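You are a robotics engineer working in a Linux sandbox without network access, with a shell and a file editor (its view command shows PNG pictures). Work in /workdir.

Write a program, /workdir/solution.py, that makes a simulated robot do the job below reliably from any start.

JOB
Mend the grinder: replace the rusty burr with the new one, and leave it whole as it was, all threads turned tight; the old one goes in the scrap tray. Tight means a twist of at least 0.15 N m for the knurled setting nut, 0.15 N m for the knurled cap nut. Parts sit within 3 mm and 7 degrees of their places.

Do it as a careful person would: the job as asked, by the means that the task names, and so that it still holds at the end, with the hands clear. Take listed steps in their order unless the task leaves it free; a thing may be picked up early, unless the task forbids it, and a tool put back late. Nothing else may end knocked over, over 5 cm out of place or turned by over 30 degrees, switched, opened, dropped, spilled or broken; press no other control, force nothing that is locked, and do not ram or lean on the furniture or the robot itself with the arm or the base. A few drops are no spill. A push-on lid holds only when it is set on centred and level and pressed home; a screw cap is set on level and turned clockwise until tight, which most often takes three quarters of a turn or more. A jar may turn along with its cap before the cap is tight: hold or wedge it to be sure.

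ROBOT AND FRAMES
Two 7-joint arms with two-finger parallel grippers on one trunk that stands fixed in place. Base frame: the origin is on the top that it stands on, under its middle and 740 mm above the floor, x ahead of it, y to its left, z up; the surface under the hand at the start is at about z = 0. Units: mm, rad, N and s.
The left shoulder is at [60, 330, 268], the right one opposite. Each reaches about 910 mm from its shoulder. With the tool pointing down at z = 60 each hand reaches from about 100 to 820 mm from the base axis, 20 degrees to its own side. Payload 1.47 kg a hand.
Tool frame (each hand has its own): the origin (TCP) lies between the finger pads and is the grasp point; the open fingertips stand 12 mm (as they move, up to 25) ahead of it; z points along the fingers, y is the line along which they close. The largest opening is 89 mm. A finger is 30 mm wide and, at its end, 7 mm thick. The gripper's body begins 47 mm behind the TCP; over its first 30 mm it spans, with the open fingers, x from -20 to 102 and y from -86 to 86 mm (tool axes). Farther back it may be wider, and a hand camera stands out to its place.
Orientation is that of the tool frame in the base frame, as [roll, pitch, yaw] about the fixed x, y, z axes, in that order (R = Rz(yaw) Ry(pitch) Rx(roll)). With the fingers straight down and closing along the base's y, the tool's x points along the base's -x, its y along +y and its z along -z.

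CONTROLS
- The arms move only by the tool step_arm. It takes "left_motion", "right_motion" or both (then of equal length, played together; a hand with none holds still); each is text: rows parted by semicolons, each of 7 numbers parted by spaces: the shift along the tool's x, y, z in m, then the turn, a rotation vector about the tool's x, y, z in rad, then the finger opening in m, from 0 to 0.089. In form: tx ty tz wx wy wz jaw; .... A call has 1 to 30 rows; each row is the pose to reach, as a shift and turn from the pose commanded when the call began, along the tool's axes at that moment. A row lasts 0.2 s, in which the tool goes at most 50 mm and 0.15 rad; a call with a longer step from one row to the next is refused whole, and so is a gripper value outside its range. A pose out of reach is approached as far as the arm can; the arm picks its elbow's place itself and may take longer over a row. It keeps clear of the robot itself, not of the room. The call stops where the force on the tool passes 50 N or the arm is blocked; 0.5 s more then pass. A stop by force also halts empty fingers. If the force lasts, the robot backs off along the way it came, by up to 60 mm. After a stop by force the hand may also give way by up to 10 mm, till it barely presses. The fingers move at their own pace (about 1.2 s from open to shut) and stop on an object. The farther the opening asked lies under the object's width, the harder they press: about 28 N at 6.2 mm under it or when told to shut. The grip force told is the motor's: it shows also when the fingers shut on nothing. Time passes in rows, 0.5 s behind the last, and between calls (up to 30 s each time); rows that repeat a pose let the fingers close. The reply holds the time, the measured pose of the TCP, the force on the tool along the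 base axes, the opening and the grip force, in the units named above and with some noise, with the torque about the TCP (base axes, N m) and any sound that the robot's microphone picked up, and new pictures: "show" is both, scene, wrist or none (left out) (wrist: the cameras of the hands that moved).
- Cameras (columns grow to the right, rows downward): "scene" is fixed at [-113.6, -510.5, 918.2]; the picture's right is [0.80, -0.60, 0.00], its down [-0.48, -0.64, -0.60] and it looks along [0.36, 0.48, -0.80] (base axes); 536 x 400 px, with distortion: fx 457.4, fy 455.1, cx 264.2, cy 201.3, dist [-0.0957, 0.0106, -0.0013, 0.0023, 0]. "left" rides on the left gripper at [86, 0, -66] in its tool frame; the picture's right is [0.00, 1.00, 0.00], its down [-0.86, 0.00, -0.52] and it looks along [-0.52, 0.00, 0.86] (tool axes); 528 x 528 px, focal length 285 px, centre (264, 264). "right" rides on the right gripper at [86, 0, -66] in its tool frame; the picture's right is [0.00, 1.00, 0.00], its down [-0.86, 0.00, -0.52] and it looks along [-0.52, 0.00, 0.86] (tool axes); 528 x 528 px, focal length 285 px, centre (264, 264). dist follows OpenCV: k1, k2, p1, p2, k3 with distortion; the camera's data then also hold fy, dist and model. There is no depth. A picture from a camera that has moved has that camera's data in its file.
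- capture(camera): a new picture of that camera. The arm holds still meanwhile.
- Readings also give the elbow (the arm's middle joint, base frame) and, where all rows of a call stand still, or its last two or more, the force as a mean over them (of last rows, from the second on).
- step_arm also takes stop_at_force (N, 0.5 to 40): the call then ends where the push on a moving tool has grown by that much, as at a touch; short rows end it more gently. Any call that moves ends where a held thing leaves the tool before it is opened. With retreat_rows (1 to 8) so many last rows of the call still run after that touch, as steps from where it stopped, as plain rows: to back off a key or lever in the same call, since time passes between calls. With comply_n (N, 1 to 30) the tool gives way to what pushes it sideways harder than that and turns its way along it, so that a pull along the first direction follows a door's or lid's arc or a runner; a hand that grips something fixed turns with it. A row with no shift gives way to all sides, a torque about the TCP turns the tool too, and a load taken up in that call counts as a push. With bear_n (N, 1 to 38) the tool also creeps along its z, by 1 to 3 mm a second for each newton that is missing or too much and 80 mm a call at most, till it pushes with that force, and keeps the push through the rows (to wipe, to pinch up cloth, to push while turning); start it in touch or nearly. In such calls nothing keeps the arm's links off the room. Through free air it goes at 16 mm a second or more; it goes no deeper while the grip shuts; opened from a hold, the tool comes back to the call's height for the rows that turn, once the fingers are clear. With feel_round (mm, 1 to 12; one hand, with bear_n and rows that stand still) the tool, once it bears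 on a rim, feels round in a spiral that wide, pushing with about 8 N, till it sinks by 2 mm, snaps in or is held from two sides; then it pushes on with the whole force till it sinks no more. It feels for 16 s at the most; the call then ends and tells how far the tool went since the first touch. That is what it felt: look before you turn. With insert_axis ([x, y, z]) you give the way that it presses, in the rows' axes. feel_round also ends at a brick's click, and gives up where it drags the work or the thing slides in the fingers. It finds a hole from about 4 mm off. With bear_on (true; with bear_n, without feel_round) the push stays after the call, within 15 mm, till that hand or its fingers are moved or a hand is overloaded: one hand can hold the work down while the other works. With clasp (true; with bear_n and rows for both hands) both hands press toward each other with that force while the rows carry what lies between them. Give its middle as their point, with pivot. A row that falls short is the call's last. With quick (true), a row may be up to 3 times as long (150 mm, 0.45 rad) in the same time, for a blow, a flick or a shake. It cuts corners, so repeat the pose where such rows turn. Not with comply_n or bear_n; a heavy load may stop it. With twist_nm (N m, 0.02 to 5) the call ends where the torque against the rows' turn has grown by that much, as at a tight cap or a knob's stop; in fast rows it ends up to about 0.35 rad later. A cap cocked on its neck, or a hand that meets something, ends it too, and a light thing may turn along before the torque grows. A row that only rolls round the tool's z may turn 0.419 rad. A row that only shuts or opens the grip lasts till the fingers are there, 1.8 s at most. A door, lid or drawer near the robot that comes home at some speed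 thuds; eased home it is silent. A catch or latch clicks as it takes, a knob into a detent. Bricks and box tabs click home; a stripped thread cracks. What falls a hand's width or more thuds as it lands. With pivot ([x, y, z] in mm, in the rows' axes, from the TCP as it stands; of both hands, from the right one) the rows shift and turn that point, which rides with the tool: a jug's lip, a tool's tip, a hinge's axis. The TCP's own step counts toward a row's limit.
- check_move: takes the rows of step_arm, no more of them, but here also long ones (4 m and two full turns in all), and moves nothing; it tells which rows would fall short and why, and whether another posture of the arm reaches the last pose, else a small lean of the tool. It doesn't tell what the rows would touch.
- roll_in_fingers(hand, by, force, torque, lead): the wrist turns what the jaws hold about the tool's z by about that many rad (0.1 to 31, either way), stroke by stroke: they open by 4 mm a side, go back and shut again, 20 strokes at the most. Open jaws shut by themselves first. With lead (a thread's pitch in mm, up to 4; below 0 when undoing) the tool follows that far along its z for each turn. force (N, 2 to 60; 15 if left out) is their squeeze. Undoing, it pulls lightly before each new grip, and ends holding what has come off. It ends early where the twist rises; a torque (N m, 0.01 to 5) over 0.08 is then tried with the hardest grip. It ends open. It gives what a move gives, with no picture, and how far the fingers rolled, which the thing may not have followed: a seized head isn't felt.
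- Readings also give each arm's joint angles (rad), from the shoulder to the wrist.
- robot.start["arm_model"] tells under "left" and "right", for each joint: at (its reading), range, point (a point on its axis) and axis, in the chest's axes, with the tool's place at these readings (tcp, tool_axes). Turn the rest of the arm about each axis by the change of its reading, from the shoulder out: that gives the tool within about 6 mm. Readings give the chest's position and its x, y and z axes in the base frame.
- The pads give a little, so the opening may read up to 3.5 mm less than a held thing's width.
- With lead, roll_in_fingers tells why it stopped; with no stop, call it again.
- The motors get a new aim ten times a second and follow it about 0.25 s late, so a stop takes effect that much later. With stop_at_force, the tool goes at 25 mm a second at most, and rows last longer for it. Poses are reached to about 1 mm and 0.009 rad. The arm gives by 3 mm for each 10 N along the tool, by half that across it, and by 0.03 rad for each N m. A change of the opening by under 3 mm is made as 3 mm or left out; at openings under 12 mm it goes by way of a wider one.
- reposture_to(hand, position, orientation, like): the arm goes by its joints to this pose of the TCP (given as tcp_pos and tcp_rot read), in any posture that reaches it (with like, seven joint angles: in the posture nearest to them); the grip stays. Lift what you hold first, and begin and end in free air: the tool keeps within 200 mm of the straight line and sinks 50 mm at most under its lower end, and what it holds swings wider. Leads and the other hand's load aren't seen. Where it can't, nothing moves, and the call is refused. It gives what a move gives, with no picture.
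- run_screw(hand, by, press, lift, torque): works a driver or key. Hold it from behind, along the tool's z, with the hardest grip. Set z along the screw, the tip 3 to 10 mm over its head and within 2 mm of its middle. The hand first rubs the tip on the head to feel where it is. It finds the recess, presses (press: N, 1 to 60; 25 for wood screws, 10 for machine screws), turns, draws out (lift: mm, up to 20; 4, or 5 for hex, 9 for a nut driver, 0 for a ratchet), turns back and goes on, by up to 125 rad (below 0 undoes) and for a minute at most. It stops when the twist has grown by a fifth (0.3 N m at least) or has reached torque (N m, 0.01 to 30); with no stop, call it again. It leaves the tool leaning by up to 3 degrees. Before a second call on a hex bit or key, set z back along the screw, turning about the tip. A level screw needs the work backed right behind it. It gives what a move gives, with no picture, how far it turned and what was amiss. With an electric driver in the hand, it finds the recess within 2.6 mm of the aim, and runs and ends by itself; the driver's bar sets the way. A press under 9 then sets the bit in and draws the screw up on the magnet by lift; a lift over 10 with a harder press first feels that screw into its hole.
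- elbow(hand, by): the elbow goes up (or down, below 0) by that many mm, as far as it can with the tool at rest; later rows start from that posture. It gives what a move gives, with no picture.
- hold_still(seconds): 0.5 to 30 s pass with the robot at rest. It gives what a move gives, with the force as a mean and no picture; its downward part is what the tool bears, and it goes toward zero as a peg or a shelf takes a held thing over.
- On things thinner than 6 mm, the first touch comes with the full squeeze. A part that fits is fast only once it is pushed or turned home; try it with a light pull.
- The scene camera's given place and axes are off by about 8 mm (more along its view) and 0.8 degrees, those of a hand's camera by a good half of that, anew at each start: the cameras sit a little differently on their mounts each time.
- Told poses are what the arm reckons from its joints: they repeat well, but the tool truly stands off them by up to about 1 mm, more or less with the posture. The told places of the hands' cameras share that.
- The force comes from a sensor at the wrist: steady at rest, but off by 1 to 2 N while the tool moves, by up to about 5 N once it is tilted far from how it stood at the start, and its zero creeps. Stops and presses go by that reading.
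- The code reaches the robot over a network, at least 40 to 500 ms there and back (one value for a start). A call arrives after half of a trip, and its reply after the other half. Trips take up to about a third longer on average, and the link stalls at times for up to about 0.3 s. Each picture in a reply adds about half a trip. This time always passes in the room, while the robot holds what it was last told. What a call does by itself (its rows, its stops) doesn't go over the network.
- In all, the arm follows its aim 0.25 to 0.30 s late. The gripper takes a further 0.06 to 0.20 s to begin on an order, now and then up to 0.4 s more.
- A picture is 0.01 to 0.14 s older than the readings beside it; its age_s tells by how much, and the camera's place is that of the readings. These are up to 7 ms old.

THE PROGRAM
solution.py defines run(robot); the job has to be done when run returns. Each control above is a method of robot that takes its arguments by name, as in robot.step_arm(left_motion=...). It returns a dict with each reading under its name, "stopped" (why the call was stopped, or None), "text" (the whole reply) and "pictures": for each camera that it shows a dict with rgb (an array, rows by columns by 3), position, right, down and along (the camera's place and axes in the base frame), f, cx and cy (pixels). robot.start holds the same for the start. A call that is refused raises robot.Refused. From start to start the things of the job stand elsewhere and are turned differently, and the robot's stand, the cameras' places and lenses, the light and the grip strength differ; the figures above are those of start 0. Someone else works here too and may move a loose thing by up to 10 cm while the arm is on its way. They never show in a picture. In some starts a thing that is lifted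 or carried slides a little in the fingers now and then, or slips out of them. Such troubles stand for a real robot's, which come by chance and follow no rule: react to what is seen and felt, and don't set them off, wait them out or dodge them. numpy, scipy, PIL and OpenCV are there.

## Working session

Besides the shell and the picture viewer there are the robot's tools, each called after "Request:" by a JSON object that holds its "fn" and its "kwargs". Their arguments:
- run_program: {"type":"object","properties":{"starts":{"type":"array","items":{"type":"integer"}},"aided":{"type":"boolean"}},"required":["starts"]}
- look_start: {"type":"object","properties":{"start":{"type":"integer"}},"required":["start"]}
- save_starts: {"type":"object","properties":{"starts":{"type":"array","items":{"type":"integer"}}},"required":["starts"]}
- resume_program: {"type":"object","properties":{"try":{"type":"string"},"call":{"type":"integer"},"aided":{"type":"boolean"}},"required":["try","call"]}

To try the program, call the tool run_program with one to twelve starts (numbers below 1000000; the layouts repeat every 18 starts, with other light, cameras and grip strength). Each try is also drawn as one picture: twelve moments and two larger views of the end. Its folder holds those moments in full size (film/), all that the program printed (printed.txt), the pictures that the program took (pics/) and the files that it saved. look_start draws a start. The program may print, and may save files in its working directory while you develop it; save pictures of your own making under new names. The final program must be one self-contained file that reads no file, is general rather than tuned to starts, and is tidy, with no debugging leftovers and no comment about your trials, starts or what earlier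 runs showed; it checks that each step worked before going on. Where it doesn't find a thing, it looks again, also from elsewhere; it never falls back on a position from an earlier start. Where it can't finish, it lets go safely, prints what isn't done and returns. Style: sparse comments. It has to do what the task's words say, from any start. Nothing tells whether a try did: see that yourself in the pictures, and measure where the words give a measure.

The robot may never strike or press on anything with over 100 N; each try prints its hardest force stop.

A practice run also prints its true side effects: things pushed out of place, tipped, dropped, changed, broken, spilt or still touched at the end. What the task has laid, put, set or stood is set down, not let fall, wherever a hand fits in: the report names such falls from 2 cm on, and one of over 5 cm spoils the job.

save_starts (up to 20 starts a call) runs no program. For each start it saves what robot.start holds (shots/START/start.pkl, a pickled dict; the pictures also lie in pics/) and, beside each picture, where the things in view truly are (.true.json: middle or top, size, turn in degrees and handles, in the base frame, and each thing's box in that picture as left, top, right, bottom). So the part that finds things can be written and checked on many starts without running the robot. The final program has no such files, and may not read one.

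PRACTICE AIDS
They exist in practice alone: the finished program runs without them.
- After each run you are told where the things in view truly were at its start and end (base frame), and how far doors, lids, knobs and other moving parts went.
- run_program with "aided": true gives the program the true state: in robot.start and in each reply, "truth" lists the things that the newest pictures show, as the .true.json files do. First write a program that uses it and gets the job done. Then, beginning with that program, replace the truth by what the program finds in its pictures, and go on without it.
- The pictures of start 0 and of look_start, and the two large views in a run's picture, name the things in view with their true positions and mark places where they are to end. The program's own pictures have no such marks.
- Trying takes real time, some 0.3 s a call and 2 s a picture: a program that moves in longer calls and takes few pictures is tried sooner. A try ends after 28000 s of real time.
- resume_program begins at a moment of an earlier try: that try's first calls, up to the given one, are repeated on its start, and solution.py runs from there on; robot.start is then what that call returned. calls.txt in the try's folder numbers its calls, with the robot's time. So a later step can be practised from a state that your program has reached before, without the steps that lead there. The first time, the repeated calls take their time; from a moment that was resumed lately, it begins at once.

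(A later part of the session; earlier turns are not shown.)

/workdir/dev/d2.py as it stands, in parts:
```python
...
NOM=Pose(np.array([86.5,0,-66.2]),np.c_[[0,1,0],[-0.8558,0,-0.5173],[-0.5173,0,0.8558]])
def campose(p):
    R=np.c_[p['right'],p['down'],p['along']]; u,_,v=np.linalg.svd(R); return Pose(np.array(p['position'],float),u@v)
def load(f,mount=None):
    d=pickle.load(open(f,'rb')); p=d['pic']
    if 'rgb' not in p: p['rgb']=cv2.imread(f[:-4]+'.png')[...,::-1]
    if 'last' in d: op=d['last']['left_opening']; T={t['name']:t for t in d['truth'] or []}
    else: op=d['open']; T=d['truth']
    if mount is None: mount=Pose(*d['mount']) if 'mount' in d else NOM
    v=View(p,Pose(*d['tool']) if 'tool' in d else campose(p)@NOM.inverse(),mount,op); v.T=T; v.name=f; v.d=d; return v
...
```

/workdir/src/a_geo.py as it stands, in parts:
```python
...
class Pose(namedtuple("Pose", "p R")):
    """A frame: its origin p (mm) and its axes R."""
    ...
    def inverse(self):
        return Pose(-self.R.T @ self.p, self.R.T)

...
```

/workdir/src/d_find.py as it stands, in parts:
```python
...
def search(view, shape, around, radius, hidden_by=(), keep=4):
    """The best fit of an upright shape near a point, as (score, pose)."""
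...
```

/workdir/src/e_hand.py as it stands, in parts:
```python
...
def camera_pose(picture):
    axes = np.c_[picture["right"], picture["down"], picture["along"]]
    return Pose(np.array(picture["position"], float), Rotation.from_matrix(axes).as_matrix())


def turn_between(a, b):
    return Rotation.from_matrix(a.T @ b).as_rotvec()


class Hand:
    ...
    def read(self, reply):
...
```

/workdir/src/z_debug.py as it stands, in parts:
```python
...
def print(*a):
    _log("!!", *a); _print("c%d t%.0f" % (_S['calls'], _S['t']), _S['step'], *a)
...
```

View /workdir/v/a.png

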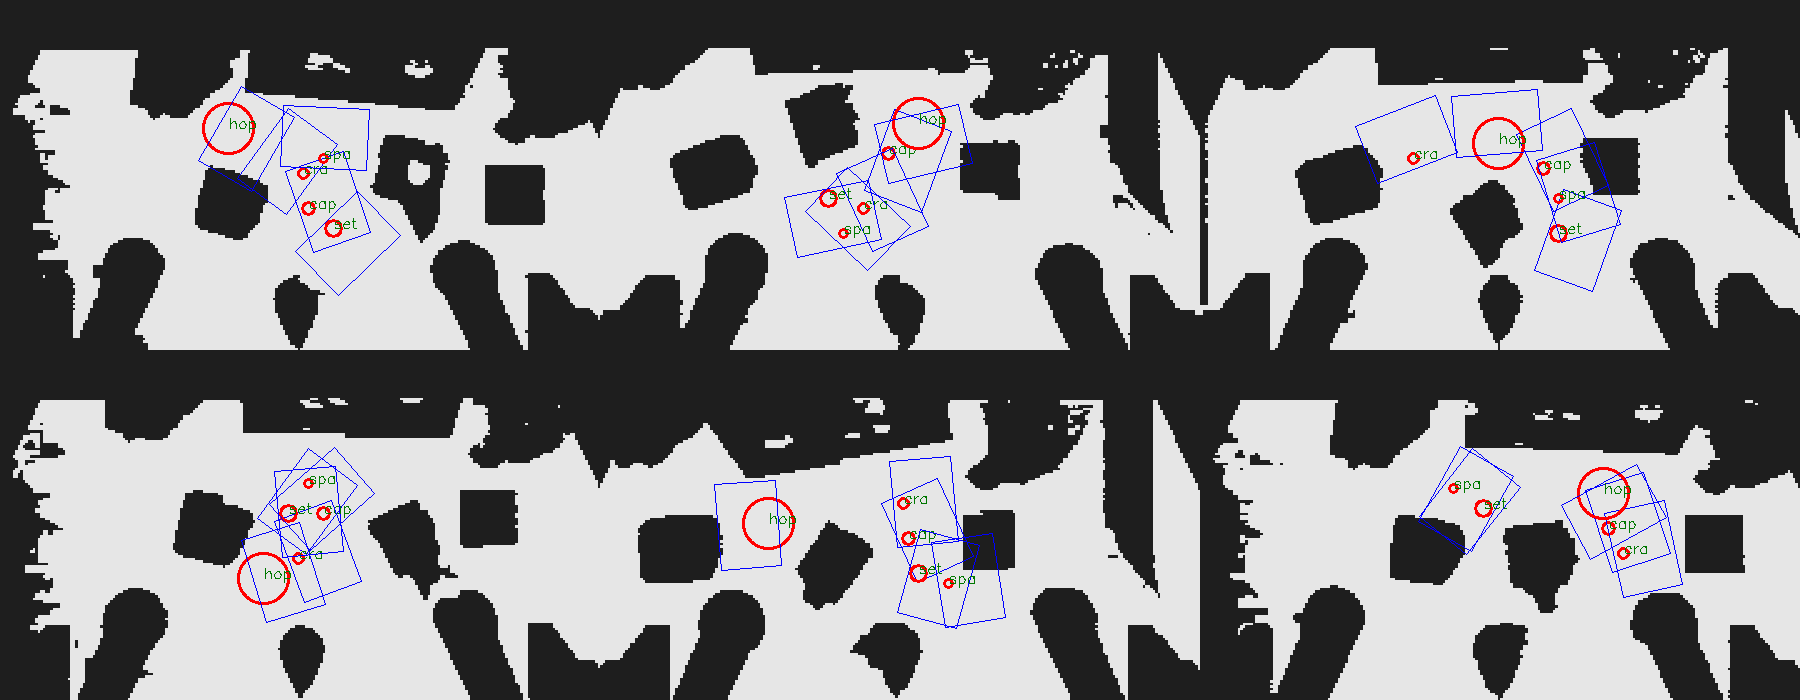

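Request:
{"fn": "run_program", "kwargs": {"starts": [0,5,13,17], "aided": true}}

```text
start 0: the program ran to its end; ended at 465 s after 239 calls; force stops 2, the hardest at 50 N; side effects: none; picture: runs/009_start0/film.png
truly, at the start (base frame, mm): hand grinder middle [170.0, -125.0, 91.0], turned -117.0 degrees; new burr middle [265.0, -378.0, 23.0], turned -90.0 degrees; spacer sleeve middle [170.0, -125.0, 122.0], turned -117.0 degrees; brass hopper middle [170.0, -125.0, 114.0], turned -117.0 degrees; grinder crank middle [153.0, -159.0, 175.0], turned -117.0 degrees; knurled setting nut middle [170.0, -125.0, 152.0], turned -117.0 degrees; knurled cap nut middle [170.0, -125.0, 180.0], turned -117.0 degrees; rusty burr middle [170.0, -125.0, 97.0], turned -117.0 degrees; mill scrap top [263.0, 219.0, 4.0], turned -103.0 degrees; leaflet middle [542.0, -87.0, 133.0], turned -92.0 degrees; spares mat middle [265.0, -378.0, 3.0], turned -90.0 degrees; checked napkin middle [498.0, -454.0, 22.0], its own corners [[586.0, -397.0, 1.0], [525.0, -505.0, 1.0], [519.0, -530.0, 1.0], [391.0, -335.0, 1.0]], 26% lying open
truly, at the end (base frame, mm): hand grinder middle [170.0, -126.0, 91.0], turned -117.0 degrees; new burr middle [265.0, -378.0, 23.0], turned -90.0 degrees; spacer sleeve middle [320.0, -60.0, 8.0], turned -39.0 degrees; brass hopper middle [139.0, 91.0, 34.0], turned -73.0 degrees; grinder crank middle [280.0, 32.0, 18.0], turned -28.0 degrees; knurled setting nut middle [319.0, -131.0, 6.0], turned -128.0 degrees; knurled cap nut middle [278.0, -230.0, 10.0], turned -161.0 degrees; rusty burr middle [269.0, 214.0, 21.0], turned -68.0 degrees; mill scrap top [263.0, 219.0, 4.0], turned -103.0 degrees; spares mat middle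 [265.0, -378.0, 3.0], turned -90.0 degrees; checked napkin middle [498.0, -454.0, 22.0], its own corners [[586.0, -397.0, 1.0], [525.0, -505.0, 1.0], [519.0, -530.0, 1.0], [391.0, -335.0, 1.0]], 26% lying open; scrap tray middle [263.0, 219.0, 15.0], turned -103.0 degrees; yellow t-shirt middle [513.0, 291.0, 32.0], its own corners (two of the hem, then the upper outer ends) [[434.0, 287.0, 1.0], [506.0, 295.0, 1.0], [562.0, 193.0, 1.0], [458.0, 368.0, 1.0]], the middle of its top edge [597.0, 269.0, 5.0], 21% lying open
truly, parts that move: hand grinder drawer slides from 0 (shut) to 60 (open) mm: 0 at the start, 0 to 0 on the way, 0 at the end
c92 t189 take_off crank the left arm fell short: stopped in row 14 (left hand): the force on the tool passed its limit at 50 N (the readings are from after the stop); the commanded pose is now the measured one
c98 t206 take_off crank the left arm fell short: stopped in row 13 (left hand): the force on the tool passed its limit at 50 N (the readings are from after the stop); the commanded pose is now the measured one
c221 t448 put_on new burr a move was refused: row 6 steps farther than a row can; nothing moved
c224 t451 put_on new burr a move was refused: row 6 steps farther than a row can; nothing moved
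c227 t453 put_on new burr a move was refused: row 6 steps farther than a row can; nothing moved
c230 t456 put_on new burr a move was refused: row 6 steps farther than a row can; nothing moved
c233 t458 put_on new burr a move was refused: row 6 steps farther than a row can; nothing moved
c236 t461 put_on new burr a move was refused: row 6 steps farther than a row can; nothing moved
c236 t461 put_on new burr Not done: put_on new burr, put_on spacer sleeve, put_on hopper, put_on setting nut, put_on crank, put_on cap nut
end t464 calls 239

start 5: the program ran to its end; ended at 777 s after 436 calls; force stops 0; side effects: mill spacer is still touched; picture: runs/009_start5/film.png
truly, at the start (base frame, mm): hand grinder middle [352.0, 159.0, 91.0], turned -72.0 degrees; new burr middle [265.0, -178.0, 23.0], turned -90.0 degrees; spacer sleeve middle [352.0, 159.0, 122.0], turned -72.0 degrees; brass hopper middle [352.0, 159.0, 114.0], turned -72.0 degrees; grinder crank middle [364.0, 124.0, 175.0], turned -72.0 degrees; knurled setting nut middle [352.0, 159.0, 152.0], turned -72.0 degrees; knurled cap nut middle [352.0, 159.0, 180.0], turned -72.0 degrees; rusty burr middle [352.0, 159.0, 97.0], turned -72.0 degrees; mill scrap top [256.0, 375.0, 4.0], turned -71.0 degrees; scrap tray middle [256.0, 375.0, 15.0], turned -71.0 degrees; leaflet middle [548.0, 82.0, 133.0], turned -88.0 degrees; hand grinder drawer middle [336.0, 154.0, 28.0], slid to 0.0 (shut 0.0, open 60.0); yellow t-shirt middle [513.0, 491.0, 32.0], its own corners (two of the hem, then the upper outer ends) [[434.0, 487.0, 1.0], [506.0, 495.0, 1.0], [562.0, 393.0, 1.0], [459.0, 568.0, 1.0]], the middle of its top edge [597.0, 469.0, 5.0], 21% lying open
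truly, at the end (base frame, mm): hand grinder middle [352.0, 157.0, 91.0], turned -70.0 degrees; new burr middle [352.0, 156.0, 97.0], turned 37.0 degrees; spacer sleeve middle [279.0, 499.0, 331.0], turned -22.0 degrees; brass hopper middle [129.0, 109.0, 34.0], turned -42.0 degrees; grinder crank middle [239.0, -28.0, 18.0], turned -88.0 degrees; knurled setting nut middle [218.0, 81.0, 6.0], turned -97.0 degrees; knurled cap nut middle [318.0, 10.0, 10.0], turned -64.0 degrees; rusty burr middle [256.0, 372.0, 21.0], turned -26.0 degrees; mill scrap top [256.0, 375.0, 4.0], turned -71.0 degrees; scrap tray middle [256.0, 375.0, 15.0], turned -71.0 degrees; yellow t-shirt middle [513.0, 491.0, 32.0], its own corners (two of the hem, then the upper outer ends) [[434.0, 487.0, 1.0], [506.0, 495.0, 1.0], [562.0, 393.0, 1.0], [459.0, 568.0, 1.0]], the middle of its top edge [597.0, 469.0, 5.0], 21% lying open
truly, parts that move: hand grinder drawer slides from 0 (shut) to 60 (open) mm: 0 at the start, 0 to 0 on the way, 0 at the end
c284 t563 put_on spacer sleeve the spacer sleeve did not go over the shaft
c315 t606 put_on spacer sleeve the spacer sleeve did not go over the shaft
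c339 t639 put_on spacer sleeve the spacer sleeve did not go over the shaft
c370 t682 put_on spacer sleeve the spacer sleeve did not go over the shaft
c401 t726 put_on spacer sleeve the spacer sleeve did not go over the shaft
c434 t772 put_on spacer sleeve the spacer sleeve did not go over the shaft
c434 t772 put_on spacer sleeve Not done: put_on spacer sleeve, put_on hopper, put_on setting nut, put_on crank, put_on cap nut
end t776 calls 436

start 13: the program ran to its end; ended at 468 s after 248 calls; force stops 0; side effects: none; picture: runs/009_start13/film.png
truly, at the start (base frame, mm): hand grinder middle [177.0, 126.0, 91.0], turned -34.0 degrees; new burr middle [215.0, -178.0, 23.0], turned -90.0 degrees; spacer sleeve middle [177.0, 126.0, 122.0], turned -34.0 degrees; brass hopper middle [177.0, 126.0, 114.0], turned -34.0 degrees; grinder crank middle [208.0, 105.0, 175.0], turned -34.0 degrees; knurled setting nut middle [177.0, 126.0, 152.0], turned -34.0 degrees; knurled cap nut middle [177.0, 126.0, 180.0], turned -34.0 degrees; rusty burr middle [177.0, 126.0, 97.0], turned -34.0 degrees; mill scrap top [210.0, 431.0, 4.0], turned -87.0 degrees; leaflet middle [509.0, 352.0, 753.0], turned -90.0 degrees; leaflet middle [471.0, 110.0, 133.0], turned -80.0 degrees; scrap tray middle [210.0, 431.0, 15.0], turned -87.0 degrees; hand grinder drawer middle [168.0, 112.0, 28.0], slid to 0.0 (shut 0.0, open 60.0)
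truly, at the end (base frame, mm): hand grinder middle [178.0, 124.0, 91.0], turned -31.0 degrees; new burr middle [215.0, -178.0, 23.0], turned -90.0 degrees; spacer sleeve middle [208.0, -60.0, 8.0], turned -133.0 degrees; brass hopper middle [329.0, -30.0, 34.0], turned -169.0 degrees; grinder crank middle [135.0, -76.0, 18.0], turned -132.0 degrees; knurled setting nut middle [150.0, 0.0, 6.0], turned -178.0 degrees; knurled cap nut middle [250.0, -10.0, 10.0], turned -134.0 degrees; rusty burr middle [214.0, 432.0, 21.0], turned 57.0 degrees; mill scrap top [210.0, 431.0, 4.0], turned -87.0 degrees; scrap tray middle [210.0, 431.0, 15.0], turned -87.0 degrees; yellow t-shirt middle [463.0, 491.0, 32.0], its own corners (two of the hem, then the upper outer ends) [[384.0, 487.0, 1.0], [456.0, 495.0, 1.0], [512.0, 393.0, 1.0], [408.0, 568.0, 1.0]], the middle of its top edge [547.0, 469.0, 5.0], 21% lying open; leaflet middle [509.0, 352.0, 753.0], turned -90.0 degrees; checked napkin middle [448.0, -254.0, 22.0], its own corners [[537.0, -196.0, 1.0], [475.0, -305.0, 1.0], [469.0, -330.0, 1.0], [341.0, -135.0, 1.0]], 26% lying open
truly, parts that move: hand grinder drawer slides from 0 (shut) to 60 (open) mm: 0 at the start, 0 to 0 on the way, 0 at the end
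c229 t440 put_on new burr the left arm fell short: out of reach
c232 t444 put_on new burr the left arm fell short: out of reach
c235 t448 put_on new burr the left arm fell short: out of reach
c238 t451 put_on new burr the left arm fell short: out of reach
c241 t455 put_on new burr the left arm fell short: out of reach
c244 t459 put_on new burr the left arm fell short: out of reach
c244 t459 put_on new burr Not done: put_on new burr, put_on spacer sleeve, put_on hopper, put_on setting nut, put_on crank, put_on cap nut
end t468 calls 248

start 17: the program ran to its end; ended at 402 s after 216 calls; force stops 0; side effects: none; picture: runs/009_start17/film.png
truly, at the start (base frame, mm): hand grinder middle [256.0, -217.0, 91.0], turned -17.0 degrees; new burr middle [215.0, -428.0, 23.0], turned -90.0 degrees; spacer sleeve middle [256.0, -217.0, 122.0], turned -17.0 degrees; brass hopper middle [256.0, -217.0, 114.0], turned -17.0 degrees; grinder crank middle [291.0, -228.0, 175.0], turned -17.0 degrees; knurled setting nut middle [256.0, -217.0, 152.0], turned -17.0 degrees; knurled cap nut middle [256.0, -217.0, 180.0], turned -17.0 degrees; rusty burr middle [256.0, -217.0, 97.0], turned -17.0 degrees; mill scrap top [199.0, 133.0, 4.0], turned -106.0 degrees; leaflet middle [490.0, -109.0, 133.0], turned -95.0 degrees; hand grinder drawer middle [251.0, -233.0, 28.0], slid to 0.0 (shut 0.0, open 60.0); spares mat middle [215.0, -428.0, 3.0], turned -90.0 degrees
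truly, at the end (base frame, mm): hand grinder middle [255.0, -218.0, 91.0], turned -17.0 degrees; new burr middle [215.0, -428.0, 23.0], turned -90.0 degrees; spacer sleeve middle [189.0, 9.0, 8.0], turned -13.0 degrees; brass hopper middle [340.0, 81.0, 34.0], turned -156.0 degrees; grinder crank middle [262.0, 6.0, 18.0], turned 53.0 degrees; knurled setting nut middle [141.0, -109.0, 6.0], turned -18.0 degrees; knurled cap nut middle [159.0, -32.0, 10.0], turned 129.0 degrees; rusty burr middle [255.0, -218.0, 97.0], turned -17.0 degrees; spares mat middle [215.0, -428.0, 3.0], turned -90.0 degrees; checked napkin middle [448.0, -504.0, 22.0], its own corners [[536.0, -447.0, 1.0], [475.0, -555.0, 1.0], [469.0, -580.0, 1.0], [341.0, -385.0, 1.0]], 26% lying open; hand grinder drawer middle [251.0, -234.0, 28.0], slid to 0.0 (shut 0.0, open 60.0)
truly, parts that move: hand grinder drawer slides from 0 (shut) to 60 (open) mm: 0 at the start, 0 to 0 on the way, 0 at the end
c198 t376 take_off rusty burr the left arm fell short: out of reach
c201 t380 take_off rusty burr the left arm fell short: out of reach
c204 t383 take_off rusty burr the left arm fell short: out of reach
c207 t387 take_off rusty burr the left arm fell short: out of reach
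c210 t391 take_off rusty burr the left arm fell short: out of reach
c213 t394 take_off rusty burr the left arm fell short: out of reach
c213 t394 take_off rusty burr Not done: take_off rusty burr, put_on new burr, put_on spacer sleeve, put_on hopper, put_on setting nut, put_on crank, put_on cap nut
end t402 calls 216
```

```bash
cd /workdir; awk '$1>=78 && $1<=100' runs/009_start0/log.txt | cut -c1-190; awk '$1>=217 && $1<=222' runs/009_start0/log.txt | cut -c1-170
```

```text
  78  164.3 look 010_l [ 277.2 -231.4   71.7]
  78  164.3 search r10 0.84 [ 278.1 -231.3   -0.2] y0.0 t0.0
  78  164.3 spot cap nut True [ 278.1 -231.3    0. ] y0.0 t0.0 TRUE[[278.0, -230.0] y-161.0 t0 z[0.0, 20.0]]
  78  164.3 == take_off crank
  78  164.3 == lift_off crank
  79  166.3    mv l 4 [   1.7    0.2 -162.6] 0.00 -> [278.1, -228.7, 233.5] q7 0.65 F [0.1 0.1 0.2] Tz 0.0 o 41.2 
  80  167.9    mv l 4 [0. 0. 0.] 1.32 -> [277.3, -229.4, 234.1] q7 -0.60 F [-0.3  0.   0.1] Tz 0.01 o 41.2 
  81  169.6    mv l 5 [-47.1 141.9  -2.1] -0.00 -> [169.8, -125.7, 234.2] q7 -0.68 F [0.3 0.3 0.1] Tz 0.01 o 41.2 
  82  169.6 look 011_l [ 169.1 -126.1  234.4]
  82  169.6 check_grinder moved 0.1 [ 169.7 -126.3   -0. ] y64.1 t0.0 box 0.70 TRUE[[170.0, -125.0] y-117.0 t0 z[0.0, 181.0]]
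  82  169.6 on_grinder crank 0.65 z158.5 TRUE[[153.0, -160.0] y-116.0 t7 z[149.0, 196.0]]
  83  172.0    mv l 1 [ 0.1  0.1 -0. ] -0.00 -> [170.2, -126.2, 234.4] q7 -0.68 F [0.1 0.2 0.1] Tz 0.0 o 34.0 
  84  174.8    mv l 10 [ 0.1  0.1 49. ] -0.00 -> [169.3, -126.8, 185.0] q7 -0.63 F [0.6 0.2 0.1] Tz 0.0 o 34.0 
  85  176.5    mv l 3 [0. 0. 0.] 0.00 -> [169.5, -126.8, 185.1] q7 -0.63 F [ 0.4 -0.1  0.2] Tz 0.0 o 22.0 
  86  179.3    mv l 10 [ -0.   -0.  -48.7] 0.00 -> [170.0, -126.9, 234.7] q7 -0.68 F [ 0.3  0.1 -0.8] Tz 0.0 o 22.0 
  87  179.3 look 012_l [ 168.9 -127.   234.9]
  87  179.3 check_hold crank hold [ 2.2 -0.9 22.2] 0.42 world [ 168.8 -129.4  212.7] y-116.0 t2.7 TRUE[[153.0, -160.0] y-116.0 t7 z[198.0, 246.0]]
  87  179.3 parking crank [250.  50.   0.] tw 0.5
  87  179.3 == put_down 
  88  181.6    mv l 4 [0. 0. 0.] -1.54 -> [169.7, -126.3, 234.1] q7 0.85 F [0.1 0.3 0. ] Tz 0.01 o 22.0 
  89  184.3    mv l 9 [ -12.7 -192.9  166.9] -0.00 -> [246.1, 51.5, 66.8] q7 0.39 F [ 0.2 -0.1 -0.4] Tz 0.0 o 22.0 
  90  184.3 look 013_l [244.8  50.   67.2]
  90  184.3 check_hold crank hold [-3.5 -1.  26.7] 0.52 world [243.1  52.   40.3] y-26.9 t7.5 TRUE[[279.0, 34.0] y-28.0 t5 z[34.0, 78.0]]
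  91  185.8    mv l 1 [2.1 0.3 5.2] 0.00 -> [248.1, 49.2, 62.0] q7 0.47 F [ 0.   0.6 -0.2] Tz -0.01 o 22.0 
  92  189.3    mv l 15 [-7.4  0.1 42.4] 0.00 -> [248.8, 48.0, 27.4] q7 0.84 F [-0.2  0.   0.6] Tz 0.0 o 22.0 stopped in row 14 (left hand): the force on the tool passed its limit at 50 N (th
  92  189.3 !! the left arm fell short: stopped in row 14 (left hand): the force on the tool passed its limit at 50 N (the readings are from after the stop); the commanded pose is now the me
  92  189.3 == back_off 
  93  197.9    mv l 20 [  34.     0.1 -193.4] 0.00 -> [248.5, 48.9, 223.9] q7 0.29 F [-0.1  0.1 -0.3] Tz -0.01 o 22.0 
  94  199.1    mv l 1 [ 1.8  0.1 -9.6] 0.00 -> [248.3, 48.7, 233.8] q7 0.29 F [ 0.1  0.  -0.7] Tz 0.0 o 22.0 
  94  199.1 == take_off crank
  94  199.1 parking crank [250.  50.   0.] tw 0.5
  94  199.1 == put_down 
  95  200.7    mv l 4 [-28.8  -1.2 159.1] 0.00 -> [249.2, 49.4, 72.5] q7 0.41 F [ 0.4 -0.3  0.2] Tz 0.02 o 22.0 
  96  200.7 look 014_l [247.   48.2  71.7]
  96  200.7 check_hold crank hold [-0.5 -1.2 24.5] 0.60 world [250.9  47.5  47.5] y-27.0 t3.2 TRUE[[282.0, 32.0] y-28.0 t2 z[46.0, 85.0]]
  97  202.3    mv l 1 [-3.6  0.3 12.2] 0.00 -> [247.2, 50.2, 59.3] q7 0.42 F [ 0.2  0.2 -0.2] Tz 0.0 o 22.0 
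  98  205.6    mv l 15 [-5.   0.2 42.7] 0.00 -> [247.3, 49.7, 27.0] q7 0.69 F [-0.1  0.1 -0.4] Tz 0.01 o 22.0 stopped in row 13 (left hand): the force on the tool passed its limit at 50 N (t
  98  205.6 !! the left arm fell short: stopped in row 13 (left hand): the force on the tool passed its limit at 50 N (the readings are from after the stop); the commanded pose is now the me
  98  205.6 == back_off 
  99  214.1    mv l 20 [  23.4   -0.1 -195.6] 0.00 -> [247.5, 50.3, 223.5] q7 0.27 F [ 0.1  0.  -0.5] Tz -0.01 o 22.0 
 100  215.3    mv l 1 [ 1.2  0.1 -9.9] -0.00 -> [247.3, 49.7, 233.7] q7 0.27 F [ 0.2  0.  -0.6] Tz 0.0 o 22.0 
 100  215.3 == take_off crank
 100  215.3 parking crank [250.  50.   0.] tw 0.5
 100  215.3 == put_down 
 217  443.4    mv l 1 [-19.9  -0.  -40.4] 0.00 -> [278.0, 207.9, 94.3] q7 -0.06 F [ 0.5  0.  -0.4] Tz 0.01 o 39.2 
 218  443.4 look 033_l [277.2 206.8  94.5]
 218  443.4 search r10 0.84 [268.1 214.3   3.9] y0.0 t0.0
 218  443.4 spot rusty burr True [268.1 214.3   4. ] y0.0 t0.0 TRUE[[269.0, 214.0] y-68.0 t0 z[4.0, 38.0]]
 218  443.4 == put_on new burr
 219  445.4    mv l 4 [ -60.5   -0.2 -123.2] 0.00 -> [279.2, 208.8, 231.6] q7 -0.14 F [ 0.7 -0.2 -0.3] Tz 0.02 o 39.2 
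 220  448.1    mv l 9 [-173.7 -258.1  -46.6] -0.48 -> [280.3, 501.1, 349.5] q7 -0.50 F [ 0.5 -0.1 -0.1] Tz 0.01 o 39.2 
 221  448.1 !! a move was refused: row 6 steps farther than a row can; nothing moved
 221  448.1 == back_off 
 222  449.7    mv r 3 [0. 0. 0.] 0.00 -> [279.6, -500.0, 349.7] q7 -0.19 F [-0.5  0.   0.1] Tz 0.01 o 88.8 
```

```bash
cd /workdir; grep -v "   mv\|look \|search" runs/009_start5/log.txt | cut -c1-170 | head -72; awk '$1>=254 && $1<=266' runs/009_start5/log.txt | grep mv| cut -c1-150
```

```text
  15   37.2 calibrate left mount [ 2.7 -3.  -4. ] [-0.8 -0.2  0.1] grinder [353.9 158.6  -0. ] y18.0 t0.0 TRUE[[352.0, 159.0] y-72.0 t0 z[0.0, 181.0]]
  18   43.2 check_grinder moved 0.3 [353.9 158.2  -0. ] y18.0 t0.0 box 0.67 TRUE[[352.0, 159.0] y-72.0 t0 z[0.0, 181.0]]
  18   43.2 yaw_on_grinder hopper 108.1 TRUE[[352.0, 159.0] y-72.0 t0 z[80.0, 147.0]]
  18   43.2 yaw_on_grinder crank -72.2 TRUE[[364.0, 124.0] y-72.0 t0 z[158.0, 193.0]]
  18   43.2 == take_off cap nut
  18   43.2 == lift_off cap nut
  20   46.2 check_grinder moved 0.2 [353.9 158.4  -0. ] y18.3 t0.0 box 0.83 TRUE[[352.0, 159.0] y-72.0 t0 z[0.0, 181.0]]
  20   46.2 on_grinder cap nut 0.74 z169.0 TRUE[[352.0, 159.0] y-72.0 t0 z[170.0, 190.0]]
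  24   55.4 == unscrew cap nut
  72  160.3 check_hold cap nut hold [ 3.1 -0.6 24.8] 0.53 world [353.1 161.  209.7] y-30.6 t4.5 TRUE[[353.0, 159.0] y169.0 t0 z[208.0, 228.0]]
  72  160.3 parking cap nut [320.  10.   0.] tw -1.0
  72  160.3 == put_down 
  75  166.3 check_hold cap nut hold [ 1.5 -1.3 25.2] 0.73 world [319.8   9.4  44.8] y96.2 t2.8 TRUE[[318.0, 11.0] y-64.0 t5 z[42.0, 65.0]]
  80  174.6 spot cap nut True [319.2   9.2   0. ] y0.0 t0.0 TRUE[[318.0, 10.0] y-64.0 t0 z[0.0, 20.0]]
  80  174.6 == take_off crank
  80  174.6 == lift_off crank
  83  178.8 check_grinder moved 0.6 [353.7 157.9  -0. ] y18.2 t0.0 box 0.68 TRUE[[352.0, 159.0] y-72.0 t0 z[0.0, 181.0]]
  83  178.8 on_grinder crank 0.67 z159.0 TRUE[[365.0, 123.0] y-71.0 t7 z[149.0, 196.0]]
  88  188.8 check_hold crank hold [ 2.5 -1.5 22.1] 0.37 world [355.7 153.6 212.1] y-72.4 t0.6 TRUE[[365.0, 123.0] y-71.0 t7 z[197.0, 245.0]]
  88  188.8 parking crank [240.  10.   0.] tw -0.5
  88  188.8 == put_down 
  90  192.8 check_hold crank hold [-3.  -1.7 26. ] 0.66 world [240.2  13.   41.1] y-88.7 t7.2 TRUE[[240.0, -24.0] y-88.0 t7 z[31.0, 77.0]]
  95  201.9 spot crank True [238.8   6.7   0. ] y-88.5 t0.0 TRUE[[239.0, -28.0] y-88.0 t0 z[0.0, 35.0]]
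  95  201.9 == take_off setting nut
  95  201.9 == lift_off setting nut
  98  207.3 check_grinder moved 0.5 [354.2 157.9  -0. ] y18.3 t0.0 box 0.82 TRUE[[352.0, 159.0] y-72.0 t0 z[0.0, 181.0]]
  98  207.3 on_grinder setting nut 0.78 z147.5 TRUE[[352.0, 159.0] y-72.0 t0 z[147.0, 158.0]]
 102  217.0 == unscrew setting nut
 153  330.6 check_hold setting nut hold [-0.7 -1.1 28.6] 0.51 world [354.8 157.4 205.6] y-30.8 t0.7 TRUE[[353.0, 159.0] y172.0 t0 z[206.0, 218.0]]
 153  330.6 parking setting nut [220.  80.   0.] tw -1.5
 153  330.6 == put_down 
 156  337.1 check_hold setting nut hold [ 0.1 -1.4 27.7] 0.53 world [218.4  79.7  46.2] y60.3 t0.6 TRUE[[217.0, 81.0] y-97.0 t1 z[46.0, 58.0]]
 161  345.5 spot setting nut True [218.6  79.8   0. ] y0.0 t0.0 TRUE[[218.0, 81.0] y-97.0 t0 z[0.0, 11.0]]
 161  345.5 == take_off hopper
 161  345.5 == lift_off hopper
 165  351.4 check_grinder moved 2.0 [353.3 156.1  -0. ] y20.3 t0.0 box 0.81 TRUE[[352.0, 157.0] y-70.0 t0 z[0.0, 181.0]]
 165  351.4 on_grinder hopper 0.76 z79.5 TRUE[[352.0, 157.0] y-70.0 t0 z[80.0, 147.0]]
 171  366.9 check_hold hopper hold [-1.7 -1.4 78.2] 0.74 world [353.5 155.4 205.7] y110.3 t0.2 TRUE[[352.0, 157.0] y-70.0 t0 z[206.0, 273.0]]
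 171  366.9 parking hopper [130. 110.   0.] tw 0.5
 171  366.9 == put_down 
 173  371.0 check_hold hopper hold [-1.4 -1.4 78.1] 0.77 world [130.6 107.8  45.5] y138.3 t0.3 TRUE[[129.0, 109.0] y-42.0 t0 z[45.0, 113.0]]
 178  379.6 spot hopper True [129.6 107.1   0. ] y138.4 t0.0 TRUE[[129.0, 109.0] y-42.0 t0 z[0.0, 67.0]]
 178  379.6 == take_off spacer sleeve
 178  379.6 == lift_off spacer sleeve
 181  384.1 check_grinder moved 0.9 [354.1 155.7  -0. ] y20.3 t0.0 box 0.81 TRUE[[352.0, 157.0] y-70.0 t0 z[0.0, 181.0]]
 181  384.1 on_grinder spacer sleeve 0.66 z113.5 TRUE[[352.0, 157.0] y-70.0 t0 z[114.0, 130.0]]
 186  397.7 check_hold spacer sleeve hold [-3.2 -1.2 28.8] 0.82 world [352.6 155.5 205.4] y20.3 t0.5 TRUE[[352.0, 156.0] y-70.0 t0 z[206.0, 222.0]]
 186  397.7 parking spacer sleeve [270.  50.   0.] tw -1.0
 186  397.7 == put_down 
 189  402.7 check_hold spacer sleeve hold [-2.5 -1.4 28. ] 0.89 world [268.7  47.8  46.3] y-59.6 t0.1 TRUE[[267.0, 50.0] y-149.0 t0 z[47.0, 63.0]]
 194  411.0 spot spacer sleeve True [268.5  48.6   0. ] y0.0 t0.0 TRUE[[267.0, 50.0] y-149.0 t0 z[0.0, 16.0]]
 194  411.0 == take_off rusty burr
 194  411.0 == lift_off rusty burr
 198  416.9 check_grinder moved 0.9 [353.2 156.   -0. ] y20.0 t0.0 box 0.65 TRUE[[352.0, 157.0] y-70.0 t0 z[0.0, 181.0]]
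 198  416.9 on_grinder rusty burr 0.53 z79.5 TRUE[[352.0, 157.0] y-70.0 t0 z[80.0, 114.0]]
 205  434.0 check_hold rusty burr hold [ 7.5 -1.3 46.7] 0.72 world [353.2 156.1 205.2] y20.1 t0.1 TRUE[[353.0, 157.0] y-70.0 t0 z[205.0, 240.0]]
 205  434.0 == scrap 
 207  436.9 == put_down 
 209  439.4 check_hold rusty burr hold [ 7.9 -1.5 46.5] 0.69 world [258.  371.5  49.1] y60.8 t0.1 TRUE[[257.0, 372.0] y-26.0 t1 z[49.0, 84.0]]
 214  447.6 spot rusty burr True [256.6 371.4   4. ] y0.0 t0.0 TRUE[[256.0, 372.0] y-26.0 t0 z[4.0, 38.0]]
 214  447.6 == put_on new burr
 214  447.6 == look_for new burr
 217  453.7 spot new burr True [ 266.5 -179.7    6. ] y0.0 t0.0 TRUE[[265.0, -178.0] y-90.0 t0 z[6.0, 40.0]]
 217  453.7 == pick_up new burr
 221  460.6 spot new burr True [ 266.9 -179.1    6. ] y0.0 t0.0 TRUE[[265.0, -178.0] y-90.0 t0 z[6.0, 40.0]]
 225  468.3 == slip_on new burr
 228  474.6 check_hold new burr hold [ 8.8 -1.1 45.8] 0.62 world [353.3 155.2 205.7] y123.2 t0.2 TRUE[[352.0, 156.0] y37.0 t0 z[206.0, 240.0]]
 228  474.6 check_grinder moved 0.1 [353.2 156.1  -0. ] y20.5 t0.0 box 0.67 TRUE[[352.0, 157.0] y-70.0 t0 z[0.0, 181.0]]
 239  496.1 check_grinder moved 0.1 [353.3 156.   -0. ] y20.7 t0.0 box 0.67 TRUE[[352.0, 157.0] y-70.0 t0 z[0.0, 181.0]]
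 239  496.1 on_grinder new burr 0.54 z80.0 TRUE[[352.0, 156.0] y37.0 t0 z[80.0, 114.0]]
 239  496.1 == put_on spacer sleeve
 239  496.1 == pick_up spacer sleeve
 254  522.6    mv l 20 [-0.6  0.2 59.7] 0.00 -> [356.8, 153.0, 209.3] q7 -0.19 F [-0.5  0.6  0.7] Tz -0.01 o 17.6 stopped in row 4 (left hand): touch
 255  523.6    mv l 1 [ 0.1 -0.  -4.9] 0.00 -> [356.2, 153.5, 214.4] q7 -0.19 F [-0.3  0.2 -0.1] Tz 0.0 o 17.6 
 256  525.1    mv l 3 [-1.2 -0.8  0. ] -0.00 -> [355.9, 154.0, 214.2] q7 -0.19 F [-0.4  0.3  0. ] Tz 0.01 o 17.6 
 257  526.7    mv l 20 [-0.6  0.2 60. ] 0.00 -> [355.4, 154.3, 208.3] q7 -0.19 F [-1.1  0.5  0.4] Tz -0.01 o 17.6 stopped in row 4 (left hand): touch
 258  527.9    mv l 2 [ 0.1 -0.  -5.9] 0.00 -> [355.7, 154.2, 215.3] q7 -0.19 F [-0.4  0.3 -0.2] Tz 0.0 o 17.6 
 259  529.4    mv l 3 [-1.5  0.6  0.2] -0.00 -> [354.2, 154.7, 215.1] q7 -0.20 F [-0.2  0.1 -0.1] Tz -0.01 o 17.6 
 260  532.6    mv l 20 [-0.7  0.  58.3] 0.00 -> [354.0, 155.5, 184.1] q7 -0.20 F [-0.9  0.8  0.8] Tz 0.01 o 17.6 stopped in row 13 (left hand): touch
 261  533.6    mv l 1 [-0.2 -0.1 -1. ] 0.00 -> [354.3, 155.3, 185.2] q7 -0.20 F [-0.3  0.3 -0.1] Tz 0.02 o 17.6 
 262  535.0    mv l 16 [-0.5 -0.  45.9] 0.00 -> [354.5, 155.6, 184.0] q7 -0.20 F [-0.8  0.5  0.4] Tz 0.01 o 17.6 stopped in row 3 (left hand): touch
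 263  536.0    mv l 1 [-0.1 -0.  -1. ] 0.00 -> [354.4, 155.6, 185.2] q7 -0.20 F [-0.4  0.2  0. ] Tz 0.01 o 17.6 
 264  537.3    mv l 16 [-0.6 -0.1 45.9] 0.00 -> [354.2, 155.3, 184.0] q7 -0.20 F [-0.9  0.7  0.4] Tz 0.01 o 17.6 stopped in row 3 (left hand): touch
 265  538.4    mv l 1 [-0.2 -0.  -1. ] 0.00 -> [354.4, 155.5, 185.1] q7 -0.20 F [-0.2  0.2 -0.2] Tz -0.01 o 17.6 
 266  539.7    mv l 16 [-0.6 -0.1 45.8] 0.00 -> [354.2, 155.8, 183.6] q7 -0.20 F [-1.   1.4 -0.4] Tz 0.01 o 17.6 stopped in row 3 (left hand): touch
```

```bash
cd /workdir; awk '$1>=179 && $1<=186' runs/009_start5/log.txt | grep -v search| cut -c1-140;  awk '$1>=240 && $1<=253' runs/009_start5/log.txt | grep -v search| cut -c1-150; sed -n 92,94p runs/009_start0/calls.txt | cut -c1-300; ls runs/009_start0/film
```

```text
 179  381.9    mv l 3 [  -0.7    0.2 -111.2] 0.00 -> [129.8, 107.6, 234.5] q7 0.02 F [-0.2  0.3 -0.2] Tz 0.0 o 39.2 
 180  384.1    mv l 7 [ 127.7 -189.4   -1.7] -0.23 -> [353.5, 157.2, 234.7] q7 -0.14 F [-0.2  0.   0.1] Tz 0.0 o 39.2 
 181  384.1 look 023_l [354.  153.7 235.2]
 181  384.1 check_grinder moved 0.9 [354.1 155.7  -0. ] y20.3 t0.0 box 0.81 TRUE[[352.0, 157.0] y-70.0 t0 z[0.0, 181.0]]
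 181  384.1 on_grinder spacer sleeve 0.66 z113.5 TRUE[[352.0, 157.0] y-70.0 t0 z[114.0, 130.0]]
 182  386.4    mv l 1 [0.9 0.2 0. ] 0.00 -> [353.6, 155.6, 234.6] q7 -0.14 F [-0.2  0.4  0. ] Tz 0.0 o 31.2 
 183  391.1    mv l 19 [ 0.1 -0.  92.6] 0.00 -> [354.2, 155.9, 141.6] q7 -0.12 F [-0.1  0.3  0.1] Tz 0.02 o 31.2 
 184  393.1    mv l 3 [0. 0. 0.] 0.00 -> [354.2, 156.0, 141.7] q7 -0.12 F [-0.1  0.4  0.3] Tz 0.01 o 18.7 
 185  397.7    mv l 19 [ -0.   -0.1 -92.1] 0.00 -> [354.1, 155.7, 234.0] q7 -0.13 F [-0.2  0.5 -0.3] Tz 0.0 o 18.7 
 186  397.7 look 024_l [354.7 152.8 234.2]
 186  397.7 check_hold spacer sleeve hold [-3.2 -1.2 28.8] 0.82 world [352.6 155.5 205.4] y20.3 t0.5 TRUE[[352.0, 156.0] y-70.0 t0 z[206.0, 
 186  397.7 parking spacer sleeve [270.  50.   0.] tw -1.0
 186  397.7 == put_down 
 240  501.6    mv l 20 [ 41.3 135.4 155. ] 1.57 -> [267.7, 49.2, 73.0] q7 -1.27 F [-0.3  0.1  0.2] Tz 0.01 o 40.0 
 241  501.6 look 036_l [266.1  47.8  72.8]
 241  501.6 spot spacer sleeve True [268.6  48.8   0. ] y0.0 t0.0 TRUE[[267.0, 50.0] y-149.0 t0 z[0.0, 16.0]]
 242  503.2    mv l 1 [-0.1 -0.2 -0. ] 0.00 -> [268.1, 49.6, 72.6] q7 -1.28 F [-0.3  0.3  0.3] Tz 0.0 o 40.0 
 243  505.8    mv l 9 [ 0.1 -0.2 44.9] -0.00 -> [268.1, 48.7, 28.2] q7 -1.16 F [-0.2  0.3  0.3] Tz 0.01 o 40.0 
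 244  507.9    mv l 3 [0. 0. 0.] 0.00 -> [268.0, 48.7, 28.2] q7 -1.16 F [-0.3  0.4  0.4] Tz 0.01 o 17.6 
 245  509.1    mv l 2 [  0.   0. -15.] 0.00 -> [268.2, 48.7, 43.0] q7 -1.21 F [-0.4  0.3 -0.3] Tz 0.0 o 17.6 
 245  509.1 == slip_on spacer sleeve
 246  510.9    mv l 5 [   0.2    0.1 -191.1] 0.00 -> [267.4, 48.7, 234.2] q7 -1.37 F [-0.2  0.6 -0.1] Tz 0.01 o 17.6 
 247  512.5    mv l 4 [0. 0. 0.] -1.60 -> [267.7, 48.4, 233.8] q7 0.08 F [-0.4  0.3 -0.1] Tz 0.0 o 17.6 
 248  514.4    mv l 5 [  18.5 -135.8   -0.3] 0.00 -> [353.3, 155.9, 234.3] q7 -0.21 F [-0.6  0.4 -0.2] Tz 0.0 o 17.6 
 249  514.4 look 037_l [353.7 153.1 234.7]
 249  514.4 check_hold spacer sleeve hold [-2.6 -1.2 29.2] 0.85 world [352.2 155.3 205.4] y91.5 t0.4 TRUE[[352.0, 156.0] y-53.0 t0 z[206.0, 222.0]]
 249  514.4 check_grinder moved 0.6 [353.7 155.6  -0. ] y20.2 t0.0 box 0.80 TRUE[[352.0, 157.0] y-70.0 t0 z[0.0, 181.0]]
 250  516.7    mv l 3 [ 2.8  1.4 20. ] 0.00 -> [354.9, 153.2, 214.1] q7 -0.19 F [-0.   0.  -0.4] Tz 0.01 o 17.6 
 251  518.3    mv l 20 [-0.6  0.2 59.9] 0.00 -> [355.2, 153.9, 208.5] q7 -0.19 F [-0.7  0.9  0.5] Tz 0.01 o 17.6 stopped in row 4 (left hand): touch
 252  519.6    mv l 2 [ 0.1 -0.  -5.7] 0.00 -> [354.9, 153.5, 214.2] q7 -0.19 F [-0.4  0.3 -0.2] Tz 0.0 o 17.6 
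 253  521.0    mv l 3 [ 1.4 -0.8 -0. ] -0.00 -> [355.9, 153.4, 213.9] q7 -0.19 F [-0.2  0.3 -0.3] Tz 0.0 o 17.6 
92 189.3 s step_arm
93 197.9 s step_arm
94 199.1 s step_arm
00_0s.png
01_33s.png
02_50s.png
03_74s.png
04_104s.png
05_133s.png
06_158s.png
07_201s.png
08_258s.png
09_324s.png
10_384s.png
11_465s.png
```

```bash
cd /workdir; python3 - <<'E'
exec(open('/workdir/dev/d2.py').read())
np.set_printoptions(precision=3)
for s in (0,5,13,17,2,3):
    st=pickle.load(open('shots/%d/start.pkl'%s,'rb'))
    for h in ('left','right'):
        M=Pose(np.array(st[h+'_tcp_pos']),Rotation.from_euler('xyz',st[h+'_tcp_rot']).as_matrix()); m=M.inverse()@camera_pose(st['pictures'][h])
        print(s,h,st[h+'_tcp_rot'],m.p,turn_between(NOM.R,m.R),st['pictures'][h]['along'],st['pictures'][h]['position'])
import re
for s in (0,5,13,17):
    E=[];last={}
    for l in open('runs/009_start%d/log.txt'%s):
        m=re.search(r'mv (\w) .*-> \[(.*?)\] q7',l)
        if m: last[m[1]]=np.array(eval(m[2]))
        m=re.search(r'look (\d+_(\w))',l)
        if m and m[2]=='l':
            d=pickle.load(open('runs/009_start%d/%s.pkl'%(s,m[1]),'rb')); T=campose(d['pic'])@NOM.inverse(); E.append(T.R.T@(T.p-last[m[2]]))
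    print(s,np.mean(E,0),np.std(E,0))
E
```

```text
0 left [3.14, 0.0, -3.14] [ 86.801  -0.656 -66.301] [ 0.    -0.001  0.   ] [ 0.517  0.001 -0.856] [304.3  21.  465.1]
0 right [3.14, 0.002, 3.14] [ 86.368  -0.032 -66.173] [0.001 0.001 0.001] [ 0.518  0.001 -0.855] [ 233.4 -335.1  460.6]
5 left [3.14, 0.001, 3.14] [ 85.631  -1.431 -66.388] [0.001 0.    0.001] [ 0.518  0.001 -0.856] [216.5 349.6 467. ]
5 right [-3.141, 0.002, -3.141] [ 86.368   0.612 -65.973] [ 0.001 -0.     0.002] [ 0.518 -0.001 -0.855] [229.9  52.1 503. ]
13 left [3.142, 0.0, 3.142] [ 85.3    -0.192 -66.5  ] [-0.001  0.001 -0.001] [ 0.518  0.001 -0.855] [172.9 384.1 514.2]
13 right [-3.141, 0.0, 3.142] [ 87.      0.296 -65.8  ] [-0.001  0.002  0.001] [ 0.518  0.001 -0.855] [233.2  15.3 503.5]
17 left [-3.141, 0.0, 3.138] [ 86.195  -1.549 -66.699] [0.002 0.    0.001] [ 0.516 -0.002 -0.857] [230.1 -46.7 472.6]
17 right [-3.141, 0.002, 3.139] [ 86.269   0.537 -66.273] [0.001 0.    0.001] [ 0.518 -0.002 -0.855] [ 212.8 -351.9  495.4]
2 left [3.142, 0.0, 3.14] [ 87.201   0.634 -66.5  ] [ 0.001  0.003 -0.001] [ 0.516  0.001 -0.856] [230.9 -38.4 471.8]
2 right [3.141, 0.0, -3.142] [ 86.5    -0.496 -66.2  ] [ 0.     0.001 -0.   ] [ 0.517  0.001 -0.856] [ 263.1 -524.2  450.7]
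3 left [-3.142, 0.0, -3.141] [ 85.699   1.578 -66.699] [ 0.    -0.001  0.001] [ 0.517  0.    -0.856] [299.7 -68.9 424.8]
3 right [-3.138, 0.0, 3.14] [ 87.2    -0.175 -65.8  ] [ 0.    -0.     0.001] [ 0.517 -0.004 -0.856] [ 241.9 -419.4  490.4]
0 [ 0.067  0.513 -0.186] [0.645 0.466 0.245]
5 [ 0.747  0.087 -0.346] [0.698 0.926 0.239]
13 [ 0.249 -0.301 -0.366] [0.921 0.9   0.245]
17 [ 0.322  0.173 -0.43 ] [0.901 0.849 0.295]
```

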